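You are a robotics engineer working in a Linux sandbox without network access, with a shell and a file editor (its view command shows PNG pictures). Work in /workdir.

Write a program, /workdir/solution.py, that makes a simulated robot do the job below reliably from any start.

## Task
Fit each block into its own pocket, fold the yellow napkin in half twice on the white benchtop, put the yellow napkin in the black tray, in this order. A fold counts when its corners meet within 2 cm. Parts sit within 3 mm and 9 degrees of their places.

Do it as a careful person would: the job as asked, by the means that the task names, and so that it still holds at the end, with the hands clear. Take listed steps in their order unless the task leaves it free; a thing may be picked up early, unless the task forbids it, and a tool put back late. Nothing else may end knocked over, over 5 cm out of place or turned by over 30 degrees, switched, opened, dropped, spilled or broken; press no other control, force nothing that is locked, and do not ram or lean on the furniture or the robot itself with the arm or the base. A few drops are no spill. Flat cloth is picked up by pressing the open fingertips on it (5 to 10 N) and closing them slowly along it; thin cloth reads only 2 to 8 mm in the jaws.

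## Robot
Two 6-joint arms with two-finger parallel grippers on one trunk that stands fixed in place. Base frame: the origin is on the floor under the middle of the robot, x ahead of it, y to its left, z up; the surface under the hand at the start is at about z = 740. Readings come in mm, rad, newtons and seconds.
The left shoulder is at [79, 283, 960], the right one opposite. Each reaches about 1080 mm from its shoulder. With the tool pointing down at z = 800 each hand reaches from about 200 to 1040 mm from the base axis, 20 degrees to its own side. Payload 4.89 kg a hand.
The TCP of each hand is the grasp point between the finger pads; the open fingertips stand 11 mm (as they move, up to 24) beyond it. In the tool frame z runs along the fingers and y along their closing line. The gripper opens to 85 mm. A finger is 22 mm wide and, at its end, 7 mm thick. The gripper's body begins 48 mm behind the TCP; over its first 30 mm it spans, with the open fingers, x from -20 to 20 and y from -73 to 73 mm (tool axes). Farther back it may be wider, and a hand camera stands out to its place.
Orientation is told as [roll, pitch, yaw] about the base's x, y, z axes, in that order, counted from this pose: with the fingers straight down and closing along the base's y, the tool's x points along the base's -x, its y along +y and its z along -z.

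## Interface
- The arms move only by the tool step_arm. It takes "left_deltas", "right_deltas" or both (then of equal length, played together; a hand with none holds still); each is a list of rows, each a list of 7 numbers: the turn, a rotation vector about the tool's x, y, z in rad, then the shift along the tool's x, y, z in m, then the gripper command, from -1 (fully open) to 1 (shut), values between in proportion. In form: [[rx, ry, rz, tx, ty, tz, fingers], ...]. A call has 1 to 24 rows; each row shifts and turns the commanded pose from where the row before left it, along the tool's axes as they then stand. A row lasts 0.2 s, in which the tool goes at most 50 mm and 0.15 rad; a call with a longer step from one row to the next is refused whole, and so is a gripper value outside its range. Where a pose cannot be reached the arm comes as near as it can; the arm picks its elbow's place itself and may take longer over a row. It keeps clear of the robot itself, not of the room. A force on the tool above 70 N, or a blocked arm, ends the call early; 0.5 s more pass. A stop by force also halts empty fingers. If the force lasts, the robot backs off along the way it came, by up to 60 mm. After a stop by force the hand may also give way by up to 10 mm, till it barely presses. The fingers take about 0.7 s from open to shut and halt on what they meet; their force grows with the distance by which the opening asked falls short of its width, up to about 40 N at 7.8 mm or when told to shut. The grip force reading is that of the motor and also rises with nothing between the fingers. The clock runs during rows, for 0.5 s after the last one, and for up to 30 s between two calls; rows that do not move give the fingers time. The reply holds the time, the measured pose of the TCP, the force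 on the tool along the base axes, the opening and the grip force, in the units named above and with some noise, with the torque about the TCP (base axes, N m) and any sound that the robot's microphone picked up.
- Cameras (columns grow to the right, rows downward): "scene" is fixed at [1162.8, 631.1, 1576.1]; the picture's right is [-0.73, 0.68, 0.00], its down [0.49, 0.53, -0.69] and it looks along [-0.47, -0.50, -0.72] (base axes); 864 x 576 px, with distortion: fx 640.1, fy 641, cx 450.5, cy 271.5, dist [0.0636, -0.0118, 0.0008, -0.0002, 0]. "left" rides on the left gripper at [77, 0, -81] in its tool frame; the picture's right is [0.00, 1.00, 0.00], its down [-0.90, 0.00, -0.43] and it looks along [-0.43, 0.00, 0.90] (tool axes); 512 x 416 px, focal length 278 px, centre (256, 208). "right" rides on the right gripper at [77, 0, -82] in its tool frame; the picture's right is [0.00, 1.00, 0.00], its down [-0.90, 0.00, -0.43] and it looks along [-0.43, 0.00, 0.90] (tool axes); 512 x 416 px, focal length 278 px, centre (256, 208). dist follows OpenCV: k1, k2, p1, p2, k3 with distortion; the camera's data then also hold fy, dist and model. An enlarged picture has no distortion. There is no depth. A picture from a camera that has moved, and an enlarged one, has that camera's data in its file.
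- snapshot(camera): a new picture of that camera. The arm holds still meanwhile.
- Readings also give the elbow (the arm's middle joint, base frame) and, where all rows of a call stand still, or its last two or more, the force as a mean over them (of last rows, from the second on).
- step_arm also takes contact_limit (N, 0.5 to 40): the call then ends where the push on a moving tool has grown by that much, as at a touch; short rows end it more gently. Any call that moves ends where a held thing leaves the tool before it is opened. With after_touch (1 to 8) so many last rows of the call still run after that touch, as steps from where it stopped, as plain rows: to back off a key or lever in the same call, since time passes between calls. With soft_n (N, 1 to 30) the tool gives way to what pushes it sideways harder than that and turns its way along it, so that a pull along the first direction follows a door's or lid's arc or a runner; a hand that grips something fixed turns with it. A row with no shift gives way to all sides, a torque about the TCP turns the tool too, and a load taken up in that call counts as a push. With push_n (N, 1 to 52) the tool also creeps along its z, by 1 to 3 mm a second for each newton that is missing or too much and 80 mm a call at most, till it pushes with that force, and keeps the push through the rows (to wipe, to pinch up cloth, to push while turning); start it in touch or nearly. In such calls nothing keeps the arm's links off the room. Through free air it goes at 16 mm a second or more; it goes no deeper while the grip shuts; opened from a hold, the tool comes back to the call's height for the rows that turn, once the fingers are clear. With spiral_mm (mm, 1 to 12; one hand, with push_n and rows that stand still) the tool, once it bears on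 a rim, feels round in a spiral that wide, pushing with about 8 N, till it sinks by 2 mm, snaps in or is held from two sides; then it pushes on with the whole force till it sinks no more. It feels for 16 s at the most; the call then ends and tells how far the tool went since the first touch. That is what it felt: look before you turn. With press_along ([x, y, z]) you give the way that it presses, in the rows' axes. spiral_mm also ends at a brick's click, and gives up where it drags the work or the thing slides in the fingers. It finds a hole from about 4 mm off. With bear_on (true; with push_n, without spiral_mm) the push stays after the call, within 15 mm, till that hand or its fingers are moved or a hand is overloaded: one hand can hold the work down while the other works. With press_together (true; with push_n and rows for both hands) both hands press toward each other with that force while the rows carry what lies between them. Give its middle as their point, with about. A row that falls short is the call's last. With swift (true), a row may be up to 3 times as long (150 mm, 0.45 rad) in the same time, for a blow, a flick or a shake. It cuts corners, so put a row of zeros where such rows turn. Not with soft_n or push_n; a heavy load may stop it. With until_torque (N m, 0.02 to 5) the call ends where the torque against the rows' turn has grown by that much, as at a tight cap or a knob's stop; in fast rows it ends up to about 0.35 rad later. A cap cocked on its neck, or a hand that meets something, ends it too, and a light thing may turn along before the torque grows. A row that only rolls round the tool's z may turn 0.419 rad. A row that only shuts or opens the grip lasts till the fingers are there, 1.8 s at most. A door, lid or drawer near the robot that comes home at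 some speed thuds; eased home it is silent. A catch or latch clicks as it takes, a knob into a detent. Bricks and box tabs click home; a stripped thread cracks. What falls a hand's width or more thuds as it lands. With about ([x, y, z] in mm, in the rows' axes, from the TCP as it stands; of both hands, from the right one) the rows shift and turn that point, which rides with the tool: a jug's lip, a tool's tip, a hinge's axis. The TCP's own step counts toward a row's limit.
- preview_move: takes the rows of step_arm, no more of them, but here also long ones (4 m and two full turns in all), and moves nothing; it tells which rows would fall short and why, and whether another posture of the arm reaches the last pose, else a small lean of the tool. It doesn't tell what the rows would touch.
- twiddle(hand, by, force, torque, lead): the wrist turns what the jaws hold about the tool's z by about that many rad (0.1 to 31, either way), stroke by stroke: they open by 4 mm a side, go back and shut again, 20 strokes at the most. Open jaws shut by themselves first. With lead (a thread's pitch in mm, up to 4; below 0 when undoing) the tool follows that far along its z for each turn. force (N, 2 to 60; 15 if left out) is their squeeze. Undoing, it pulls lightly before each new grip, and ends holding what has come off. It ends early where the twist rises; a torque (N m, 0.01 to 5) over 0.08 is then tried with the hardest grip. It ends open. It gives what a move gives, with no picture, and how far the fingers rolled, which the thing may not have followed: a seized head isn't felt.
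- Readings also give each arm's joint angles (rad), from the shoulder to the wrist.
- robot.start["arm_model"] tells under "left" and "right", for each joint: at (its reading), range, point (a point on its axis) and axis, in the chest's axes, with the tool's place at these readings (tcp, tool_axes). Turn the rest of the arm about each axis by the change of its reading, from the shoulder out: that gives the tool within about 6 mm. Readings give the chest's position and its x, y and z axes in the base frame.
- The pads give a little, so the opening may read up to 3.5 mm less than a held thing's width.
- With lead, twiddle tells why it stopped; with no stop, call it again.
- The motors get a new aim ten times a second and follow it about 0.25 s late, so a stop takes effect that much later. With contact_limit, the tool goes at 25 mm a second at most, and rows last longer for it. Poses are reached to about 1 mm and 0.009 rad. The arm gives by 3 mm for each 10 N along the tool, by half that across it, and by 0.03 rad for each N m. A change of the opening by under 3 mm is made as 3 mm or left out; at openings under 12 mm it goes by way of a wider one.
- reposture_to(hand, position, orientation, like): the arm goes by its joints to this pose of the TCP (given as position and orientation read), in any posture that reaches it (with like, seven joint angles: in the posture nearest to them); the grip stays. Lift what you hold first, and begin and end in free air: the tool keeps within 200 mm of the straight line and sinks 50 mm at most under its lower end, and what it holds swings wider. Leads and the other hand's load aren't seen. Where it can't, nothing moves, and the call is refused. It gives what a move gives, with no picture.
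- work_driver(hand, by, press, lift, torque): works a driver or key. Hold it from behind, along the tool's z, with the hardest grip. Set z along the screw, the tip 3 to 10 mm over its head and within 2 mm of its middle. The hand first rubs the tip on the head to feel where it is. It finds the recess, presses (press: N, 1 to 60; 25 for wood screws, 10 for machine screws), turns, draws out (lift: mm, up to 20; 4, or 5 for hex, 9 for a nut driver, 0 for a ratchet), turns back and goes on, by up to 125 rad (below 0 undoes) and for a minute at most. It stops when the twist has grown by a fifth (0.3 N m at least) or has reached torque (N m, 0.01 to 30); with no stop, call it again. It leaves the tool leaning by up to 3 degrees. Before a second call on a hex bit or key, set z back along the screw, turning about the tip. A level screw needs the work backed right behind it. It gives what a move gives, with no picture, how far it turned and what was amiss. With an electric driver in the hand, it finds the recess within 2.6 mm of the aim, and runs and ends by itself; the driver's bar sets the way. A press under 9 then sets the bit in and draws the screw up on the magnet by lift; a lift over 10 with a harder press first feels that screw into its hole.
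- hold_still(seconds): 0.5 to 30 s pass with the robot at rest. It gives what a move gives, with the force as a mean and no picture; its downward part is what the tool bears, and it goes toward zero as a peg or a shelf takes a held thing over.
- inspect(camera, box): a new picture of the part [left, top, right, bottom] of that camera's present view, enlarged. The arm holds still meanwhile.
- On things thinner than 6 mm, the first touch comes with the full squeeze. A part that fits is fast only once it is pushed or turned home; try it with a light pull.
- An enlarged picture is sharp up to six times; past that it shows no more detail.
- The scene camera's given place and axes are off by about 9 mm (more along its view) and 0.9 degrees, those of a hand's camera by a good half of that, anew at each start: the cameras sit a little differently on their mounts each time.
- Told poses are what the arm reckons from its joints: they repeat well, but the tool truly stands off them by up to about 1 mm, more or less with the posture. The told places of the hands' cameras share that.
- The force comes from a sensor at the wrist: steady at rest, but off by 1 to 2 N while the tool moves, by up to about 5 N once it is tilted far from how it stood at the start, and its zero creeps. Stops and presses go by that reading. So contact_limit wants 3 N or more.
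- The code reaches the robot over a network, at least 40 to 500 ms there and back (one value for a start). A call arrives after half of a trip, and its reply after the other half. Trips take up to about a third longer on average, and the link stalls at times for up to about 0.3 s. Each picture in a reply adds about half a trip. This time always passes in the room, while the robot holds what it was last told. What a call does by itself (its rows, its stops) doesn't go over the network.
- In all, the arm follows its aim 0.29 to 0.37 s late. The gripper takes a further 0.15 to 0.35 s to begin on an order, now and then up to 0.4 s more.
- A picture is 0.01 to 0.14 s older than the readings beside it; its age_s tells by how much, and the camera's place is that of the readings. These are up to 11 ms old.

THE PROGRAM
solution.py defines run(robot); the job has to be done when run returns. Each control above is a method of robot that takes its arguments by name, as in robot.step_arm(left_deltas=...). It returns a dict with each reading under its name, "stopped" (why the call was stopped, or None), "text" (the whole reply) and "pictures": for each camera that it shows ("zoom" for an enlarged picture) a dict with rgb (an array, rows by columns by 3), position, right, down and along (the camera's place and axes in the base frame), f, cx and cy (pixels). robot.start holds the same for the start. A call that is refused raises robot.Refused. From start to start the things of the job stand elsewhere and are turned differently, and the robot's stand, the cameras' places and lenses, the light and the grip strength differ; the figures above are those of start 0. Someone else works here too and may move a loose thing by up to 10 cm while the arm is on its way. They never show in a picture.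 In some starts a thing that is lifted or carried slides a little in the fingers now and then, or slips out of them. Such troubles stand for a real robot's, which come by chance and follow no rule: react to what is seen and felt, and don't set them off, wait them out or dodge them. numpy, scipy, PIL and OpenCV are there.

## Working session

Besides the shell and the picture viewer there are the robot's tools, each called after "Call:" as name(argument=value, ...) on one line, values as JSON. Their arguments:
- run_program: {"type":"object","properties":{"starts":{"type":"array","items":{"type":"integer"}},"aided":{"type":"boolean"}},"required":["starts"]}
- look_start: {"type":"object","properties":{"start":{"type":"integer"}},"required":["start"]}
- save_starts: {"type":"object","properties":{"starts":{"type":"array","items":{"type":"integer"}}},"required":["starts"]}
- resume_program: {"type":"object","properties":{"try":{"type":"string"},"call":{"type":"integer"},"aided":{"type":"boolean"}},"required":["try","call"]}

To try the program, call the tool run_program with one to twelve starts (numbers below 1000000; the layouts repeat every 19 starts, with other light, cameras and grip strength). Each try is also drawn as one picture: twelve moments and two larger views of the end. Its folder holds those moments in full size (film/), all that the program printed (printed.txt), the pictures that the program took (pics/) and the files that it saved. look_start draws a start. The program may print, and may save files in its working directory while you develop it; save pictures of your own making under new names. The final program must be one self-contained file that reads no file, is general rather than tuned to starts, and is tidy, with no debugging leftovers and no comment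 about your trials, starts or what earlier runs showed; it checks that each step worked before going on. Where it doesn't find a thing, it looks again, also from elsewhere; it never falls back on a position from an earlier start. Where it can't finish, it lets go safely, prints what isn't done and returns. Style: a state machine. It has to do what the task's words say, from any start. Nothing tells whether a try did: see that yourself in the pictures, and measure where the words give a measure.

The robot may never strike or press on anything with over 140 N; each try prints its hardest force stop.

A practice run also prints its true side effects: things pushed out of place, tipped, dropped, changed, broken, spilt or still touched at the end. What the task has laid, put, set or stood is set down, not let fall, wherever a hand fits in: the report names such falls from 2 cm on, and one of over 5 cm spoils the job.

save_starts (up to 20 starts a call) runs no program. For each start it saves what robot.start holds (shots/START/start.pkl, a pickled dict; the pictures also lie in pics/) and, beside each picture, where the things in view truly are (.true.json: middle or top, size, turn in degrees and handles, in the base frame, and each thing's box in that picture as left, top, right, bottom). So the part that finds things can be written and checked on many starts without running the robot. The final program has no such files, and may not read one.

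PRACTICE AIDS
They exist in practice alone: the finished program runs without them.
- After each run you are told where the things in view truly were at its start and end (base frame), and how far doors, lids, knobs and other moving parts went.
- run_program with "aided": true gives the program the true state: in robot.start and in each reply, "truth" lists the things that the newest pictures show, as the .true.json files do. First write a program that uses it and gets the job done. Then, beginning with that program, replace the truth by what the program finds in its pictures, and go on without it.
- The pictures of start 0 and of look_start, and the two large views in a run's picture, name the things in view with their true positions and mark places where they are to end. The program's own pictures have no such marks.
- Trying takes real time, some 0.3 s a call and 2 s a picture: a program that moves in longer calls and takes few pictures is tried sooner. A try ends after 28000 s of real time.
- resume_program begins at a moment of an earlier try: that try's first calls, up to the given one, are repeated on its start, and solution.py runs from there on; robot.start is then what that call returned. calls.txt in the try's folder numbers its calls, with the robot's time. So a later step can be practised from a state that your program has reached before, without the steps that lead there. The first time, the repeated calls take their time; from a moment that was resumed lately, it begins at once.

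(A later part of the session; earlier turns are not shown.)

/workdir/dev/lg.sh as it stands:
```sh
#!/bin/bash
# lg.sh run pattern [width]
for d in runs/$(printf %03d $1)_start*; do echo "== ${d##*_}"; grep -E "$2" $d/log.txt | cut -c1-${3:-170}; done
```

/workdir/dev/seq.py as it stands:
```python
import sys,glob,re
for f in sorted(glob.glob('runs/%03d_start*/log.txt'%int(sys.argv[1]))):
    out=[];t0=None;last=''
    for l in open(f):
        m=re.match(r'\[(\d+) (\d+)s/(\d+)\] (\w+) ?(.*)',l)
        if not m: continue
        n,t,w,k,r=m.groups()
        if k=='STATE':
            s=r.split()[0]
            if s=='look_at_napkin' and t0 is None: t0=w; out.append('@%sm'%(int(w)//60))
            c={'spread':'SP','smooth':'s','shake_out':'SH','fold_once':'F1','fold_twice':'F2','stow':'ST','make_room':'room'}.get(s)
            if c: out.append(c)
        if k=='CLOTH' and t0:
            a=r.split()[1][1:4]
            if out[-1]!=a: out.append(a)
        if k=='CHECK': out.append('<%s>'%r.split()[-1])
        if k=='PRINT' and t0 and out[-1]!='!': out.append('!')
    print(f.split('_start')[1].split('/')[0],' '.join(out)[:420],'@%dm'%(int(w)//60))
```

Call:
run_program(starts=[133,134,135,136,138,139,140,141,143,145,146,149], aided=true)

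```text
start 133: the program ran to its end; ended at 1010 s after 499 calls; force stops 0; side effects: kit triangular on the floor; picture: runs/091_start133/film.png
truly, at the start (base frame, mm): block board middle [869.0, 207.0, 750.0], turned -166.0 degrees; square block middle [629.0, 130.0, 761.0], turned -89.0 degrees; round block middle [719.0, 278.0, 761.0], turned -158.0 degrees; hexagonal block middle [887.0, 414.0, 761.0], turned 33.0 degrees; triangular block middle [674.0, 456.0, 761.0], turned -155.0 degrees; oblong block middle [701.0, 374.0, 761.0], turned 34.0 degrees; half-round block middle [745.0, 428.0, 761.0], turned -150.0 degrees; pentagonal block middle [680.0, 546.0, 761.0], turned 10.0 degrees; oval block middle [621.0, 239.0, 761.0], turned -17.0 degrees; trapezoid block middle [798.0, 361.0, 761.0], turned -156.0 degrees; yellow napkin middle [798.0, -48.0, 760.0], its own corners [[791.0, 42.0, 741.0], [737.0, -65.0, 741.0], [843.0, -187.0, 741.0], [879.0, 5.0, 741.0]], 28% lying open; white benchtop top [925.0, 0.0, 740.0], turned -90.0 degrees; kit tray top [770.0, -335.0, 744.0], turned -90.0 degrees
truly, at the end (base frame, mm): block board middle [870.0, 208.0, 750.0], turned -167.0 degrees; square block middle [938.0, 166.0, 768.0], turned -77.0 degrees; round block middle [883.0, 154.0, 768.0], turned -167.0 degrees; hexagonal block middle [828.0, 141.0, 768.0], turned 13.0 degrees; triangular block middle [-31.0, 749.0, 16.0], turned -126.0 degrees; oblong block middle [871.0, 208.0, 768.0], turned 13.0 degrees; half-round block middle [815.0, 195.0, 768.0], turned -168.0 degrees; pentagonal block middle [913.0, 277.0, 768.0], turned -23.0 degrees; oval block middle [858.0, 263.0, 768.0], turned 14.0 degrees; trapezoid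 block middle [804.0, 251.0, 768.0], turned -167.0 degrees; yellow napkin middle [798.0, -48.0, 760.0], its own corners [[791.0, 42.0, 741.0], [737.0, -65.0, 741.0], [843.0, -187.0, 741.0], [879.0, 5.0, 741.0]], 28% lying open; white benchtop top [925.0, 0.0, 740.0], turned -90.0 degrees; kit tray top [770.0, -335.0, 744.0], turned -90.0 degrees

start 134: the program ran to its end; ended at 1329 s after 648 calls; force stops 0; side effects: none; picture: runs/091_start134/film.png
truly, at the start (base frame, mm): block board middle [864.0, 245.0, 750.0], turned 150.0 degrees; square block middle [513.0, 512.0, 761.0], turned -123.0 degrees; round block middle [768.0, 477.0, 761.0], turned 74.0 degrees; hexagonal block middle [724.0, 398.0, 761.0], turned -35.0 degrees; triangular block middle [542.0, 155.0, 761.0], turned -19.0 degrees; oblong block middle [615.0, 276.0, 761.0], turned -135.0 degrees; half-round block middle [545.0, 348.0, 761.0], turned 119.0 degrees; pentagonal block middle [482.0, -8.0, 761.0], turned 23.0 degrees; oval block middle [661.0, 328.0, 761.0], turned -12.0 degrees; trapezoid block middle [610.0, 212.0, 761.0], turned 25.0 degrees; yellow napkin middle [746.0, -53.0, 762.0], its own corners [[690.0, 20.0, 741.0], [682.0, -73.0, 741.0], [812.0, -150.0, 744.0], [762.0, 49.0, 743.0]], 26% lying open; white benchtop top [775.0, -50.0, 740.0], turned -90.0 degrees; kit tray top [620.0, -385.0, 744.0], turned -90.0 degrees; black tray middle [620.0, -385.0, 755.0], turned -90.0 degrees
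truly, at the end (base frame, mm): block board middle [864.0, 245.0, 750.0], turned 150.0 degrees; square block middle [885.0, 168.0, 768.0], turned -120.0 degrees; round block middle [837.0, 197.0, 768.0], turned 58.0 degrees; hexagonal block middle [788.0, 225.0, 768.0], turned -31.0 degrees; triangular block middle [910.0, 221.0, 768.0], turned 30.0 degrees; oblong block middle [864.0, 245.0, 768.0], turned 150.0 degrees; half-round block middle [816.0, 272.0, 768.0], turned 150.0 degrees; pentagonal block middle [941.0, 267.0, 768.0], turned 5.0 degrees; oval block middle [892.0, 293.0, 768.0], turned -30.0 degrees; trapezoid block middle [844.0, 322.0, 768.0], turned 150.0 degrees; yellow napkin middle [607.0, -387.0, 749.0], its own corners [[521.0, -313.0, 745.0], [522.0, -316.0, 746.0], [525.0, -311.0, 746.0], [523.0, -322.0, 754.0]], 25% lying open; white benchtop top [775.0, -50.0, 740.0], turned -90.0 degrees; kit tray top [620.0, -385.0, 744.0], turned -90.0 degrees; black tray middle [620.0, -385.0, 755.0], turned -90.0 degrees

start 135: the program ran to its end; ended at 1731 s after 832 calls; force stops 0; side effects: none; picture: runs/091_start135/film.png
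truly, at the start (base frame, mm): block board middle [846.0, 208.0, 750.0], turned -165.0 degrees; square block middle [832.0, 399.0, 761.0], turned -2.0 degrees; round block middle [560.0, 447.0, 761.0], turned -152.0 degrees; hexagonal block middle [549.0, 139.0, 761.0], turned 85.0 degrees; triangular block middle [677.0, 345.0, 761.0], turned 4.0 degrees; oblong block middle [626.0, 516.0, 761.0], turned -125.0 degrees; half-round block middle [588.0, 379.0, 761.0], turned -125.0 degrees; pentagonal block middle [608.0, 211.0, 761.0], turned 103.0 degrees; oval block middle [513.0, 362.0, 761.0], turned 78.0 degrees; trapezoid block middle [698.0, 189.0, 761.0], turned -170.0 degrees; yellow napkin middle [688.0, -66.0, 768.0], its own corners [[660.0, 22.0, 741.0], [641.0, -83.0, 741.0], [758.0, -187.0, 741.0], [752.0, 15.0, 741.0]], 28% lying open; white benchtop top [825.0, 0.0, 740.0], turned -90.0 degrees; kit tray top [670.0, -335.0, 744.0], turned -90.0 degrees; black tray middle [670.0, -335.0, 755.0], turned -90.0 degrees
truly, at the end (base frame, mm): block board middle [846.0, 208.0, 750.0], turned -165.0 degrees; square block middle [914.0, 168.0, 768.0], turned 15.0 degrees; round block middle [861.0, 154.0, 768.0], turned -165.0 degrees; hexagonal block middle [807.0, 139.0, 768.0], turned 75.0 degrees; triangular block middle [905.0, 226.0, 768.0], turned -45.0 degrees; oblong block middle [847.0, 208.0, 768.0], turned -165.0 degrees; half-round block middle [792.0, 193.0, 768.0], turned -165.0 degrees; pentagonal block middle [884.0, 276.0, 768.0], turned 123.0 degrees; oval block middle [832.0, 262.0, 768.0], turned 15.0 degrees; trapezoid block middle [778.0, 248.0, 768.0], turned -165.0 degrees; yellow napkin middle [584.0, -78.0, 742.0],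 its own corners [[517.0, -252.0, 741.0], [503.0, 83.0, 743.0], [503.0, 91.0, 741.0], [513.0, -245.0, 741.0]], 51% lying open; white benchtop top [825.0, 0.0, 740.0], turned -90.0 degrees; kit tray top [672.0, -375.0, 744.0], turned -90.0 degrees

start 136: the program ran to its end; ended at 1961 s after 860 calls; force stops 1, the hardest at 70 N; side effects: none; picture: runs/091_start136/film.png
truly, at the start (base frame, mm): block board middle [728.0, 160.0, 750.0], turned 175.0 degrees; square block middle [740.0, 415.0, 761.0], turned 175.0 degrees; round block middle [557.0, 255.0, 761.0], turned 80.0 degrees; hexagonal block middle [770.0, -46.0, 761.0], turned -119.0 degrees; triangular block middle [692.0, 20.0, 761.0], turned 94.0 degrees; oblong block middle [703.0, 314.0, 761.0], turned 21.0 degrees; half-round block middle [518.0, 179.0, 761.0], turned 49.0 degrees; pentagonal block middle [827.0, 317.0, 761.0], turned -179.0 degrees; oval block middle [568.0, -62.0, 761.0], turned 104.0 degrees; trapezoid block middle [765.0, 296.0, 761.0], turned 71.0 degrees; yellow napkin middle [768.0, -153.0, 761.0], its own corners [[741.0, -73.0, 741.0], [708.0, -156.0, 741.0], [823.0, -318.0, 741.0], [816.0, -55.0, 741.0]], 32% lying open; kit tray top [670.0, -485.0, 744.0], turned -90.0 degrees; black tray middle [670.0, -485.0, 755.0], turned -90.0 degrees
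truly, at the end (base frame, mm): block board middle [728.0, 159.0, 750.0], turned 175.0 degrees; square block middle [780.0, 98.0, 768.0], turned 176.0 degrees; round block middle [723.0, 103.0, 768.0], turned 69.0 degrees; hexagonal block middle [668.0, 107.0, 768.0], turned -125.0 degrees; triangular block middle [780.0, 157.0, 768.0], turned 55.0 degrees; oblong block middle [728.0, 159.0, 768.0], turned -5.0 degrees; half-round block middle [672.0, 163.0, 768.0], turned 175.0 degrees; pentagonal block middle [788.0, 208.0, 768.0], turned 175.0 degrees; oval block middle [733.0, 214.0, 768.0], turned 176.0 degrees; trapezoid block middle [677.0, 219.0, 768.0], turned 175.0 degrees; yellow napkin middle [589.0, -134.0, 743.0], its own corners [[509.0, -301.0, 741.0], [509.0, -293.0, 742.0], [521.0, 32.0, 741.0], [525.0, 3.0, 747.0]], 49% lying open; white benchtop top [825.0, -150.0, 740.0], turned -90.0 degrees; kit tray top [670.0, -485.0, 744.0], turned -90.0 degrees; black tray middle [670.0, -485.0, 755.0], turned -90.0 degrees

start 138: the program ran to its end; ended at 2001 s after 1003 calls; force stops 6, the hardest at 70 N; side effects: none; picture: runs/091_start138/film.png
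truly, at the start (base frame, mm): block board middle [712.0, 170.0, 750.0], turned 179.0 degrees; square block middle [273.0, 109.0, 761.0], turned 13.0 degrees; round block middle [459.0, 83.0, 761.0], turned 120.0 degrees; hexagonal block middle [398.0, 334.0, 761.0], turned 124.0 degrees; triangular block middle [338.0, 54.0, 761.0], turned -58.0 degrees; oblong block middle [328.0, -7.0, 761.0], turned -22.0 degrees; half-round block middle [262.0, 196.0, 761.0], turned 167.0 degrees; pentagonal block middle [383.0, 488.0, 761.0], turned -90.0 degrees; oval block middle [334.0, 259.0, 761.0], turned 21.0 degrees; trapezoid block middle [329.0, 120.0, 761.0], turned 78.0 degrees; yellow napkin middle [517.0, -167.0, 762.0], its own corners [[509.0, -72.0, 741.0], [464.0, -155.0, 741.0], [586.0, -299.0, 741.0], [590.0, -95.0, 742.0]], 28% lying open; white benchtop top [575.0, -100.0, 740.0], turned -90.0 degrees; kit tray top [420.0, -435.0, 744.0], turned -90.0 degrees; black tray middle [420.0, -435.0, 755.0], turned -90.0 degrees
truly, at the end (base frame, mm): block board middle [712.0, 170.0, 750.0], turned 179.0 degrees; square block middle [768.0, 113.0, 768.0], turned -1.0 degrees; round block middle [711.0, 114.0, 768.0], turned 118.0 degrees; hexagonal block middle [656.0, 115.0, 768.0], turned 119.0 degrees; triangular block middle [773.0, 172.0, 768.0], turned -61.0 degrees; oblong block middle [712.0, 170.0, 768.0], turned -1.0 degrees; half-round block middle [655.0, 170.0, 768.0], turned 179.0 degrees; pentagonal block middle [770.0, 224.0, 768.0], turned -109.0 degrees; oval block middle [713.0, 226.0, 768.0], turned -1.0 degrees; trapezoid block middle [656.0, 227.0, 768.0], turned 179.0 degrees; yellow napkin middle [421.0, -452.0, 747.0], its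 own corners [[340.0, -533.0, 749.0], [352.0, -534.0, 747.0], [345.0, -523.0, 745.0], [345.0, -530.0, 748.0]], 26% lying open; white benchtop top [575.0, -100.0, 740.0], turned -90.0 degrees; kit tray top [420.0, -435.0, 744.0], turned -90.0 degrees; black tray middle [420.0, -435.0, 755.0], turned -90.0 degrees

start 139: the program ran to its end; ended at 1599 s after 778 calls; force stops 0; side effects: none; picture: runs/091_start139/film.png
truly, at the start (base frame, mm): block board middle [874.0, 238.0, 750.0], turned 153.0 degrees; square block middle [681.0, 95.0, 761.0], turned 101.0 degrees; round block middle [576.0, 314.0, 761.0], turned 54.0 degrees; hexagonal block middle [744.0, 427.0, 761.0], turned -94.0 degrees; triangular block middle [811.0, 394.0, 761.0], turned -6.0 degrees; oblong block middle [616.0, 377.0, 761.0], turned 123.0 degrees; half-round block middle [722.0, 285.0, 761.0], turned -67.0 degrees; pentagonal block middle [639.0, 222.0, 761.0], turned -4.0 degrees; oval block middle [712.0, 522.0, 761.0], turned 63.0 degrees; trapezoid block middle [808.0, 469.0, 761.0], turned 45.0 degrees; yellow napkin middle [824.0, -35.0, 763.0], its own corners [[783.0, 43.0, 741.0], [757.0, -54.0, 740.0], [914.0, -124.0, 741.0], [880.0, 50.0, 741.0]], 25% lying open; white benchtop top [875.0, 0.0, 740.0], turned -90.0 degrees; kit tray top [720.0, -335.0, 744.0], turned -90.0 degrees; black tray middle [720.0, -335.0, 755.0], turned -90.0 degrees
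truly, at the end (base frame, mm): block board middle [874.0, 238.0, 750.0], turned 153.0 degrees; square block middle [898.0, 163.0, 768.0], turned 63.0 degrees; round block middle [849.0, 189.0, 768.0], turned 57.0 degrees; hexagonal block middle [799.0, 214.0, 768.0], turned -87.0 degrees; triangular block middle [920.0, 218.0, 768.0], turned 33.0 degrees; oblong block middle [873.0, 239.0, 768.0], turned 154.0 degrees; half-round block middle [823.0, 263.0, 768.0], turned 153.0 degrees; pentagonal block middle [949.0, 266.0, 768.0], turned 9.0 degrees; oval block middle [899.0, 289.0, 768.0], turned -27.0 degrees; trapezoid block middle [848.0, 313.0, 768.0], turned 153.0 degrees; yellow napkin middle [716.0, 4.0, 745.0], its own corners [[544.0, 134.0, 741.0], [579.0, -154.0, 743.0], [845.0, -155.0, 741.0], [794.0, 89.0, 741.0]], 73% lying open; white benchtop top [875.0, 0.0, 740.0], turned -90.0 degrees; kit tray top [721.0, -356.0, 744.0], turned -90.0 degrees

start 140: the program ran to its end; ended at 1757 s after 815 calls; force stops 2, the hardest at 70 N; side effects: none; picture: runs/091_start140/film.png
truly, at the start (base frame, mm): block board middle [807.0, 142.0, 750.0], turned 11.0 degrees; square block middle [705.0, 505.0, 761.0], turned -92.0 degrees; round block middle [740.0, 284.0, 761.0], turned -125.0 degrees; hexagonal block middle [590.0, 395.0, 761.0], turned -86.0 degrees; triangular block middle [658.0, 424.0, 761.0], turned -137.0 degrees; oblong block middle [661.0, 339.0, 761.0], turned 58.0 degrees; half-round block middle [672.0, 145.0, 761.0], turned -122.0 degrees; pentagonal block middle [579.0, 226.0, 761.0], turned 58.0 degrees; oval block middle [641.0, 510.0, 761.0], turned -21.0 degrees; trapezoid block middle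 [862.0, 371.0, 761.0], turned 106.0 degrees; yellow napkin middle [761.0, -118.0, 763.0], its own corners [[722.0, -28.0, 741.0], [724.0, -135.0, 740.0], [879.0, -197.0, 741.0], [762.0, -29.0, 741.0]], 27% lying open; white benchtop top [825.0, -50.0, 740.0], turned -90.0 degrees; kit tray top [670.0, -385.0, 744.0], turned -90.0 degrees; black tray middle [670.0, -385.0, 755.0], turned -90.0 degrees
truly, at the end (base frame, mm): block board middle [811.0, 144.0, 750.0], turned 12.0 degrees; square block middle [744.0, 186.0, 768.0], turned -78.0 degrees; round block middle [798.0, 198.0, 768.0], turned -132.0 degrees; hexagonal block middle [853.0, 210.0, 768.0], turned -108.0 degrees; triangular block middle [760.0, 130.0, 768.0], turned -108.0 degrees; oblong block middle [810.0, 143.0, 768.0], turned 12.0 degrees; half-round block middle [865.0, 156.0, 768.0], turned 12.0 degrees; pentagonal block middle [765.0, 77.0, 768.0], turned 85.0 degrees; oval block middle [822.0, 89.0, 768.0], turned 11.0 degrees; trapezoid block middle [877.0, 100.0, 768.0], turned 12.0 degrees; yellow napkin middle [682.0, -124.0, 741.0], its own corners [[520.0, 48.0, 741.0], [518.0, -286.0, 741.0], [841.0, -293.0, 749.0], [843.0, 29.0, 757.0]], 98% lying open; white benchtop top [825.0, -50.0, 740.0], turned -90.0 degrees; kit tray top [675.0, -429.0, 744.0], turned -91.0 degrees; black tray middle [675.0, -429.0, 755.0], turned -91.0 degrees

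start 141: the program ran to its end; ended at 1803 s after 792 calls; force stops 2, the hardest at 70 N; side effects: none; picture: runs/091_start141/film.png
truly, at the start (base frame, mm): block board middle [607.0, 134.0, 750.0], turned -93.0 degrees; square block middle [393.0, 207.0, 761.0], turned -105.0 degrees; round block middle [374.0, 33.0, 761.0], turned 29.0 degrees; hexagonal block middle [463.0, 261.0, 761.0], turned 90.0 degrees; triangular block middle [398.0, 97.0, 761.0], turned -51.0 degrees; oblong block middle [467.0, 102.0, 761.0], turned 22.0 degrees; half-round block middle [504.0, -14.0, 761.0], turned -50.0 degrees; pentagonal block middle [306.0, 191.0, 761.0], turned -150.0 degrees; oval block middle [499.0, 345.0, 761.0], turned 52.0 degrees; trapezoid block middle [554.0, 403.0, 761.0], turned 91.0 degrees; yellow napkin middle [544.0, -230.0, 761.0], its own corners [[520.0, -142.0, 740.0], [470.0, -244.0, 741.0], [606.0, -360.0, 741.0], [575.0, -145.0, 741.0]], 28% lying open; white benchtop top [625.0, -150.0, 740.0], turned -90.0 degrees; kit tray top [470.0, -485.0, 744.0], turned -90.0 degrees; black tray middle [470.0, -485.0, 755.0], turned -90.0 degrees
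truly, at the end (base frame, mm): yellow napkin middle [710.0, -577.0, 744.0], its own corners [[637.0, -491.0, 741.0], [681.0, -567.0, 744.0], [635.0, -492.0, 741.0], [632.0, -497.0, 741.0]], 26% lying open; white benchtop top [625.0, -150.0, 740.0], turned -90.0 degrees; kit tray top [466.0, -485.0, 744.0], turned -89.0 degrees; black tray middle [466.0, -485.0, 755.0], turned -89.0 degrees

start 143: the program ran to its end; ended at 1603 s after 707 calls; force stops 0; side effects: none; picture: runs/091_start143/film.png
truly, at the start (base frame, mm): block board middle [824.0, 242.0, 750.0], turned -87.0 degrees; square block middle [664.0, 375.0, 761.0], turned 156.0 degrees; round block middle [492.0, 573.0, 761.0], turned 29.0 degrees; hexagonal block middle [487.0, 333.0, 761.0], turned -152.0 degrees; triangular block middle [780.0, 567.0, 761.0], turned 123.0 degrees; oblong block middle [718.0, 408.0, 761.0], turned 75.0 degrees; half-round block middle [718.0, 486.0, 761.0], turned 162.0 degrees; pentagonal block middle [532.0, 443.0, 761.0], turned -132.0 degrees; oval block middle [697.0, 247.0, 761.0], turned -2.0 degrees; trapezoid block middle [593.0, 290.0, 761.0], turned -54.0 degrees; yellow napkin middle [607.0, 38.0, 762.0], its own corners [[601.0, 125.0, 741.0], [536.0, 51.0, 741.0], [648.0, -113.0, 741.0], [683.0, 112.0, 741.0]], 29% lying open; white benchtop top [775.0, 50.0, 740.0], turned -90.0 degrees; kit tray top [620.0, -285.0, 744.0], turned -90.0 degrees; black tray middle [620.0, -285.0, 755.0], turned -90.0 degrees
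truly, at the end (base frame, mm): block board middle [824.0, 242.0, 750.0], turned -87.0 degrees; square block middle [877.0, 301.0, 768.0], turned -177.0 degrees; round block middle [880.0, 245.0, 768.0], turned 20.0 degrees; hexagonal block middle [883.0, 189.0, 768.0], turned -147.0 degrees; triangular block middle [819.0, 294.0, 768.0], turned 153.0 degrees; oblong block middle [824.0, 242.0, 768.0], turned 93.0 degrees; half-round block middle [829.0, 186.0, 768.0], turned -86.0 degrees; pentagonal block middle [767.0, 294.0, 768.0], turned -159.0 degrees; oval block middle [769.0, 239.0, 768.0], turned -87.0 degrees; trapezoid block middle [771.0, 183.0, 768.0], turned -87.0 degrees; yellow napkin middle [611.0, -283.0, 747.0], its own corners [[541.0, -198.0, 745.0], [524.0, -220.0, 753.0], [534.0, -198.0, 745.0], [535.0, -204.0, 745.0]], 26% lying open; white benchtop top [775.0, 50.0, 740.0], turned -90.0 degrees; kit tray top [620.0, -284.0, 744.0], turned -90.0 degrees

start 145: the program ran to its end; ended at 2095 s after 1016 calls; force stops 0; side effects: none; picture: runs/091_start145/film.png
truly, at the start (base frame, mm): block board middle [889.0, 245.0, 750.0], turned 24.0 degrees; square block middle [697.0, 105.0, 761.0], turned 159.0 degrees; round block middle [660.0, 399.0, 761.0], turned -69.0 degrees; hexagonal block middle [582.0, 95.0, 761.0], turned 85.0 degrees; triangular block middle [609.0, 281.0, 761.0], turned -61.0 degrees; oblong block middle [511.0, -37.0, 761.0], turned -2.0 degrees; half-round block middle [740.0, 334.0, 761.0], turned -41.0 degrees; pentagonal block middle [714.0, 241.0, 761.0], turned 60.0 degrees; oval block middle [588.0, 156.0, 761.0], turned 150.0 degrees; trapezoid block middle [587.0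, 365.0, 761.0], turned -20.0 degrees; yellow napkin middle [715.0, -201.0, 760.0], its own corners [[712.0, -94.0, 741.0], [649.0, -169.0, 741.0], [702.0, -327.0, 743.0], [767.0, -131.0, 741.0]], 28% lying open; white benchtop top [825.0, -150.0, 740.0], turned -90.0 degrees; kit tray top [670.0, -485.0, 744.0], turned -90.0 degrees; black tray middle [670.0, -485.0, 755.0], turned -90.0 degrees
truly, at the end (base frame, mm): block board middle [889.0, 245.0, 750.0], turned 24.0 degrees; square block middle [816.0, 273.0, 768.0], turned 114.0 degrees; round block middle [866.0, 296.0, 768.0], turned -73.0 degrees; hexagonal block middle [917.0, 318.0, 768.0], turned 84.0 degrees; triangular block middle [843.0, 221.0, 768.0], turned -96.0 degrees; oblong block middle [888.0, 244.0, 768.0], turned 24.0 degrees; half-round block middle [940.0, 269.0, 768.0], turned 24.0 degrees; pentagonal block middle [858.0, 170.0, 768.0], turned 95.0 degrees; oval block middle [910.0, 194.0, 768.0], turned -156.0 degrees; trapezoid block middle [962.0, 217.0, 768.0], turned 24.0 degrees; yellow napkin middle [658.0, -480.0, 751.0], its own corners [[584.0, -401.0, 748.0], [581.0, -404.0, 748.0], [580.0, -405.0, 745.0], [579.0, -405.0, 748.0]], 26% lying open; white benchtop top [825.0, -150.0, 740.0], turned -90.0 degrees; kit tray top [670.0, -485.0, 744.0], turned -90.0 degrees; black tray middle [670.0, -485.0, 755.0], turned -90.0 degrees

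start 146: the program ran to its end; ended at 717 s after 389 calls; force stops 0; side effects: none; picture: runs/091_start146/film.png
truly, at the start (base frame, mm): block board middle [714.0, 231.0, 750.0], turned 63.0 degrees; square block middle [428.0, 175.0, 761.0], turned 120.0 degrees; round block middle [495.0, 193.0, 761.0], turned 71.0 degrees; hexagonal block middle [515.0, 343.0, 761.0], turned -43.0 degrees; triangular block middle [568.0, 551.0, 761.0], turned 123.0 degrees; oblong block middle [461.0, 64.0, 761.0], turned -141.0 degrees; half-round block middle [735.0, 468.0, 761.0], turned -95.0 degrees; pentagonal block middle [760.0, 406.0, 761.0], turned -66.0 degrees; oval block middle [544.0, 406.0, 761.0], turned -179.0 degrees; trapezoid block middle [498.0, 131.0, 761.0], turned 22.0 degrees; yellow napkin middle [577.0, -39.0, 759.0], its own corners [[571.0, 53.0, 741.0], [516.0, -38.0, 741.0], [626.0, -182.0, 741.0], [634.0, 47.0, 741.0]], 29% lying open; white benchtop top [725.0, 0.0, 740.0], turned -90.0 degrees; kit tray top [570.0, -335.0, 744.0], turned -90.0 degrees; black tray middle [570.0, -335.0, 755.0], turned -90.0 degrees
truly, at the end (base frame, mm): block board middle [714.0, 231.0, 750.0], turned 63.0 degrees; square block middle [428.0, 175.0, 761.0], turned 120.0 degrees; round block middle [495.0, 193.0, 761.0], turned 71.0 degrees; hexagonal block middle [515.0, 343.0, 761.0], turned -43.0 degrees; triangular block middle [641.0, 490.0, 748.0], turned 12.0 degrees; oblong block middle [714.0, 230.0, 768.0], turned -116.0 degrees; half-round block middle [739.0, 282.0, 768.0], turned 64.0 degrees; oval block middle [765.0, 206.0, 768.0], turned -116.0 degrees; trapezoid block middle [790.0, 256.0, 768.0],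 turned 64.0 degrees; yellow napkin middle [577.0, -39.0, 759.0], its own corners [[571.0, 53.0, 741.0], [516.0, -38.0, 741.0], [626.0, -182.0, 741.0], [634.0, 47.0, 741.0]], 29% lying open; white benchtop top [725.0, 0.0, 740.0], turned -90.0 degrees; kit tray top [570.0, -335.0, 744.0], turned -90.0 degrees; black tray middle [570.0, -335.0, 755.0], turned -90.0 degrees

start 149: the program ran to its end; ended at 1759 s after 800 calls; force stops 0; side effects: none; picture: runs/091_start149/film.png
truly, at the start (base frame, mm): block board middle [984.0, 212.0, 750.0], turned -167.0 degrees; square block middle [639.0, 424.0, 761.0], turned 31.0 degrees; round block middle [780.0, 490.0, 761.0], turned -23.0 degrees; hexagonal block middle [709.0, 484.0, 761.0], turned -105.0 degrees; triangular block middle [677.0, 184.0, 761.0], turned 51.0 degrees; oblong block middle [797.0, 103.0, 761.0], turned -97.0 degrees; half-round block middle [652.0, 88.0, 761.0], turned 31.0 degrees; pentagonal block middle [782.0, 328.0, 761.0], turned 129.0 degrees; oval block middle [671.0, 347.0, 761.0], turned 4.0 degrees; trapezoid block middle [696.0, 249.0, 761.0], turned -75.0 degrees; yellow napkin middle [874.0, -107.0, 759.0], its own corners [[879.0, -15.0, 741.0], [828.0, -71.0, 741.0], [921.0, -231.0, 741.0], [940.0, -30.0, 741.0]], 30% lying open; white benchtop top [925.0, -50.0, 740.0], turned -90.0 degrees; kit tray top [770.0, -385.0, 744.0], turned -90.0 degrees; black tray middle [770.0, -385.0, 755.0], turned -90.0 degrees
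truly, at the end (base frame, mm): block board middle [984.0, 215.0, 750.0], turned -167.0 degrees; square block middle [1052.0, 173.0, 768.0], turned 13.0 degrees; round block middle [997.0, 161.0, 768.0], turned -27.0 degrees; hexagonal block middle [943.0, 148.0, 768.0], turned -107.0 degrees; triangular block middle [1034.0, 230.0, 768.0], turned 73.0 degrees; oblong block middle [984.0, 215.0, 768.0], turned -167.0 degrees; half-round block middle [929.0, 202.0, 768.0], turned -167.0 degrees; pentagonal block middle [1025.0, 281.0, 768.0], turned 121.0 degrees; oval block middle [972.0, 270.0, 768.0], turned 13.0 degrees; trapezoid block middle [917.0, 258.0, 768.0], turned -167.0 degrees; yellow napkin middle [759.0, -381.0, 751.0], its own corners [[681.0, -305.0, 745.0], [674.0, -322.0, 750.0], [685.0, -302.0, 754.0], [680.0, -311.0, 747.0]], 24% lying open; white benchtop top [925.0, -50.0, 740.0], turned -90.0 degrees; kit tray top [770.0, -385.0, 744.0], turned -90.0 degrees
```

```bash
cd /workdir && python3 dev/seq.py 91 2>&1 | cut -c1-520; dev/lg.sh 91 'CHECK|PRINT|CRASH|AGAIN|ERR' | cut -c1-150 | awk '/^==/{n=0} {n++; if(n<=22)print}'
```

```text
133  @16m
134 @5m .25 SP .44 SP .78 s .76 SP .64 SP .66 SP .75 s .75 SP .75 s .75 SP ! .72 s .74 SP .78 s .82 s .92 s .94 s .94 F1 .47 <4> F2 .46 .23 <0> ST .23 .24 <0> ! @39m
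135 @5m .27 room .27 SP ! .66 SP .85 s .93 s .94 s .95 s .95 F1 .48 <7> F2 .46 .23 <0> ST .23 .22 <0> SH .41 room .41 SP .36 SP .58 SP ! .58 SP ! .58 SH .45 SP .45 SP .74 SP .76 s .83 s .87 s .88 s .95 s .95 F1 .48 <22> SP .78 s .89 s .93 s .94 s .95 s .95 F1 .47 <8> ! @50m
136 @5m .29 SP .86 s .91 s .93 s .94 s .94 F1 .48 <6> F2 .46 .23 <0> ST .22 .29 <130> SH .27 SP .32 SP .32 SP .4 SP .82 SP .75 s .85 s .93 s .92 s .93 s .93 s SP .79 s .82 s .82 s .82 SP .78 s .9 s .91 s .94 s .94 s .94 s SP .8 s .87 s .93 s .93 F1 .46 <30> ! @56m
138 @4m .26 SP .7 SP .39 SP .54 SP .74 s .9 s .9 s .92 s .92 s SP .75 s .77 SP .76 s .82 s .84 s SP .77 SP .78 s .79 s SP .27 SP .27 SP .29 SP .56 SP .77 s .81 s .89 s .9 s .91 s .91 s SP .76 s .86 s .88 s .93 s .93 F1 .48 <11> F2 .41 F2 .43 F2 .43 .24 <0> ST .23 ST .2 .24 <0> ! @62m
139 @4m .24 room .24 SP .62 SP .77 s .8 s .8 s .81 SP .74 s .75 SP ! .74 SP .66 SP ! .71 SP .73 s .79 s ! .79 SP ! .23 SP .7 s .72 SP .76 s .89 s .93 s .94 s .95 s .95 F1 .47 <9> F2 .46 .23 <12> ST .23 .22 .23 <0> SH .3 room .3 SP .21 SP .7 ! @50m
140 @4m .26 room .26 SP .79 s .81 s .88 s .93 s .94 s .94 F1 .48 <6> F2 .46 .23 <0> ST .22 .18 <0> SH .33 room .33 SP .29 SP ! .35 SP .25 SP .51 SH .29 SP .46 SP .68 s .69 SP ! .69 s .7 SP ! .69 s .69 SP ! .69 s .71 SP ! .71 s .73 SP ! .72 s .72 SP ! .72 s .76 SP .79 s .88 s .94 s .95 ! @52m
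141 @5m .26 SP .58 SP .81 s .82 s .8 SP .42 SP .31 SP .35 SP .85 s .85 s SP .41 SP .64 SP .81 s .83 s .81 s .81 SP .32 SP .55 SP .74 s .82 s .87 s .93 s .93 F1 .47 <9> F2 .42 F2 .43 F2 .45 .24 <288> ! @53m
143 @6m .27 room .27 SP .78 s .86 s .86 s .88 s .92 s .95 s .95 F1 .48 <11> SP .35 SP .42 SP .45 SP .65 SP ! .61 SP .57 SP .81 s .86 s .9 s .91 s .91 F1 .48 <8> F2 .46 .23 <0> ST .23 .25 <0> ! @44m
145 @4m .26 SP .32 SP .5 SP .76 s .83 s .91 s .92 s .92 s .92 s .92 s .92 F1 .48 <9> F2 .47 .24 <0> ST .23 .22 <0> SH .46 SP .44 SP .69 s .79 s .78 SP .81 s .83 s .83 s .83 s SP ! .28 SP .47 SP .84 s .88 s .88 s .9 s SP .77 s .81 s .82 s .83 s SP .75 s .83 s .89 s .92 s .94 s .94 F1 .48 <15> F2 .47 .24 <0> ST .24 .23 .24 <0> ! @59m
146  @11m
149 @5m .28 SP .26 SP .43 SP .72 SP .69 s .77 s .81 s .81 SP .75 s .85 s .9 s .9 s .92 s .94 s .95 F1 .47 <14> F2 .46 .23 <0> ST .22 .23 <0> SH .29 SP .39 SP .7 SP .8 s .9 s .93 s .95 s .95 F1 .48 <8> F2 .46 .23 <0> ST .23 <0> ! @51m
== start133
[56 103s/102] PRINT FIT_BLOCK: the left hand ended 229 mm short (stopped in row 5 (left hand): the held thing left the tool; the commanded pose is now
[71 133s/132] PRINT TAKE_BLOCK: the left hand ended 6 mm short (stopped in row 4 (left hand): the held thing left the tool; the commanded pose is now 
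[86 166s/160] PRINT TAKE_BLOCK: the left hand ended 9 mm short (stopped in row 4 (left hand): the held thing left the tool; the commanded pose is now 
[101 198s/188] PRINT TAKE_BLOCK: the left hand ended 7 mm short (stopped in row 4 (left hand): the held thing left the tool; the commanded pose is now
[116 230s/223] PRINT TAKE_BLOCK: the left hand ended 10 mm short (stopped in row 4 (left hand): the held thing left the tool; the commanded pose is no
[176 346s/353] PRINT TAKE_BLOCK: the left hand ended 6 mm short (stopped in row 4 (left hand): the held thing left the tool; the commanded pose is now
[191 379s/382] PRINT TAKE_BLOCK: the left hand ended 8 mm short (stopped in row 4 (left hand): the held thing left the tool; the commanded pose is now
[330 663s/726] PRINT CHOOSE_BLOCK: no block can be gripped
[375 771s/820] PRINT CHOOSE_BLOCK: no block can be gripped
[469 949s/970] PRINT CHOOSE_BLOCK: no block can be gripped
[499 1009s/1017] PRINT Gave up at FIND_BLOCKS: the triangular block is not in its pocket; the napkin is not in the tray, folded twice.
== start134
[393 796s/1382] PRINT SPREAD: the left hand ended 196 mm short (stopped in row 4 (right hand): the held thing left the tool; the commanded pose is now
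[531 1103s/1883] CHECK half TURN_HALF 4
[573 1185s/2030] CHECK quarter SLIDE_TO_EDGE 14 fur 0
[637 1309s/2361] CHECK tray FIND_BLOCKS 14 fur 0
[648 1328s/2378] PRINT Done.
== start135
[110 164s/167] PRINT FIT_BLOCK: the left hand ended 178 mm short (stopped in row 7 (left hand): the held thing left the tool; the commanded pose is no
[230 364s/482] PRINT SPREAD: the left hand ended 1 mm short (stopped in row 6 (left hand): the held thing left the tool; the commanded pose is now the
[348 615s/924] CHECK half TURN_HALF 7
[377 688s/1063] CHECK quarter SLIDE_TO_EDGE 11 fur 0
[430 814s/1308] CHECK tray FIND_BLOCKS 11 fur 0
[433 818s/1310] AGAIN
[509 1014s/1674] PRINT SPREAD: the left hand ended 202 mm short (out of reach)
[517 1032s/1686] PRINT SPREAD: the left hand ended 204 mm short (out of reach)
[704 1457s/2575] CHECK half SPREAD 22
[830 1724s/3042] CHECK half SPREAD 8
[832 1731s/3047] PRINT Gave up at LOOK_AT_NAPKIN: the napkin is not in the tray, folded twice.
== start136
[301 593s/825] CHECK half TURN_HALF 6
[333 674s/981] CHECK quarter SLIDE_TO_EDGE 45 fur 0
[385 803s/1210] CHECK tray SHAKE_OUT 142 fur 130
[858 1952s/3400] CHECK half SPREAD 30
[860 1960s/3405] PRINT Gave up at LOOK_AT_NAPKIN: the napkin is not in the tray, folded twice.
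== start138
[813 1668s/3160] CHECK half TURN_HALF 11
[924 1839s/3500] CHECK quarter SLIDE_TO_EDGE 21 fur 0
[996 1988s/3719] CHECK tray FIND_BLOCKS 13 fur 0
[1003 2001s/3729] PRINT Done.
== start139
[324 580s/940] PRINT SPREAD: the left hand ended 164 mm short (stopped in row 5 (right hand): the held thing left the tool; the commanded pose is now 
[365 669s/1143] PRINT SPREAD: the left hand ended 159 mm short (stopped in row 6 (left hand): the held thing left the tool; the commanded pose is now 
[414 775s/1331] PRINT SMOOTH: the left hand ended 104 mm short (stopped in row 14 (left hand): the arm was blocked (arm near the other arm); the comma
[435 826s/1405] PRINT SPREAD: the left hand ended 69 mm short (stopped in row 11 (left hand): the held thing left the tool; the commanded pose is now 
[609 1196s/2082] CHECK half TURN_HALF 9
[639 1271s/2281] CHECK quarter SLIDE_TO_EDGE 50 fur 12
[689 1391s/2526] CHECK tray SHAKE_OUT 56 fur 0
[778 1599s/3043] PRINT Gave up at LOOK_AT_NAPKIN: the napkin is not in the tray, folded twice.
== start140
[320 568s/849] CHECK half TURN_HALF 6
[351 642s/983] CHECK quarter SLIDE_TO_EDGE 7 fur 0
[404 767s/1197] CHECK tray SHAKE_OUT 71 fur 0
[471 925s/1537] PRINT SPREAD: the left hand ended 10 mm short (stopped in row 10 (left hand): the held thing left the tool; the commanded pose is now 
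[629 1325s/2552] PRINT SPREAD: the left hand ended 203 mm short (out of reach)
[649 1370s/2609] PRINT SPREAD: the left hand ended 202 mm short (out of reach)
[669 1416s/2665] PRINT SPREAD: the left hand ended 202 mm short (out of reach)
[691 1474s/2731] PRINT SPREAD: the left hand ended 32 mm short (out of reach)
[714 1530s/2799] PRINT SPREAD: the left hand ended 34 mm short (out of reach)
[737 1586s/2863] PRINT SPREAD: the left hand ended 34 mm short (out of reach)
[815 1757s/3148] PRINT Gave up at LOOK_AT_NAPKIN: the napkin is not in the tray, folded twice.
== start141
[698 1594s/2837] CHECK half TURN_HALF 9
[789 1792s/3187] CHECK quarter SHAKE_OUT 88 fur 288
[792 1803s/3195] PRINT Gave up at LOOK_AT_NAPKIN: the napkin is not in the tray, folded twice.
== start143
[74 140s/124] PRINT TAKE_BLOCK: the left hand ended 1 mm short (stopped in row 5 (left hand): the held thing left the tool; the commanded pose is now 
[346 710s/928] CHECK half SPREAD 11
[455 1003s/1594] PRINT SPREAD: the left hand ended 148 mm short (stopped in row 6 (left hand): the held thing left the tool; the commanded pose is now
[598 1356s/2256] CHECK half TURN_HALF 8
[636 1442s/2419] CHECK quarter SLIDE_TO_EDGE 21 fur 0
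[698 1582s/2663] CHECK tray FIND_BLOCKS 29 fur 0
[707 1603s/2679] PRINT Done.
== start145
[387 704s/1066] CHECK half TURN_HALF 9
[417 778s/1186] CHECK quarter SLIDE_TO_EDGE 20 fur 0
[467 889s/1361] CHECK tray SHAKE_OUT 15 fur 0
[632 1274s/2070] PRINT SPREAD: the left hand ended 80 mm short (stopped in row 5 (right hand): the held thing left the tool; the commanded pose is now
[929 1897s/3238] CHECK half TURN_HALF 15
[959 1970s/3387] CHECK quarter SLIDE_TO_EDGE 7 fur 0
[1009 2081s/3580] CHECK tray FIND_BLOCKS 6 fur 0
[1016 2095s/3589] PRINT Done.
== start146
[120 188s/190] PRINT FIT_BLOCK: the left hand ended 192 mm short (stopped in row 7 (left hand): the held thing left the tool; the commanded pose is no
[134 213s/219] PRINT TAKE_BLOCK: the jaws read 30 mm on the triangular block
[152 248s/251] PRINT TAKE_BLOCK: the jaws read 30 mm on the triangular block
[170 283s/281] PRINT TAKE_BLOCK: the jaws read 30 mm on the triangular block
[188 319s/313] PRINT TAKE_BLOCK: the jaws read 30 mm on the triangular block
[206 354s/345] PRINT TAKE_BLOCK: the jaws read 30 mm on the triangular block
[224 389s/374] PRINT TAKE_BLOCK: the jaws read 30 mm on the triangular block
[242 425s/408] PRINT TAKE_BLOCK: the jaws read 31 mm on the triangular block
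[260 461s/443] PRINT TAKE_BLOCK: the jaws read 31 mm on the triangular block
[278 496s/475] PRINT TAKE_BLOCK: the jaws read 31 mm on the triangular block
[297 533s/516] PRINT TAKE_BLOCK: the left hand ended 10 mm short (stopped in row 4 (left hand): the held thing left the tool; the commanded pose is no
[311 559s/543] PRINT TAKE_BLOCK: the jaws read 31 mm on the triangular block
[329 595s/576] PRINT TAKE_BLOCK: the jaws read 31 mm on the triangular block
[347 630s/607] PRINT TAKE_BLOCK: the jaws read 30 mm on the triangular block
[365 666s/639] PRINT TAKE_BLOCK: the jaws read 30 mm on the triangular block
[383 702s/668] PRINT TAKE_BLOCK: the jaws read 30 mm on the triangular block
[389 717s/679] PRINT Gave up at FIND_BLOCKS: the round block is not in its pocket; the triangular block is not in its pocket; the square block is not 
== start149
[465 950s/1516] CHECK half TURN_HALF 14
[495 1027s/1659] CHECK quarter SLIDE_TO_EDGE 53 fur 0
[542 1141s/1886] CHECK tray FIND_BLOCKS 45 fur 0
[545 1145s/1889] AGAIN
[721 1560s/2758] CHECK half TURN_HALF 8
[751 1637s/2887] CHECK quarter SLIDE_TO_EDGE 19 fur 0
[795 1748s/3098] CHECK tray SHAKE_OUT 23 fur 0
[800 1759s/3107] PRINT Gave up at LOOK_AT_NAPKIN: the napkin is not in the tray, folded twice.
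```

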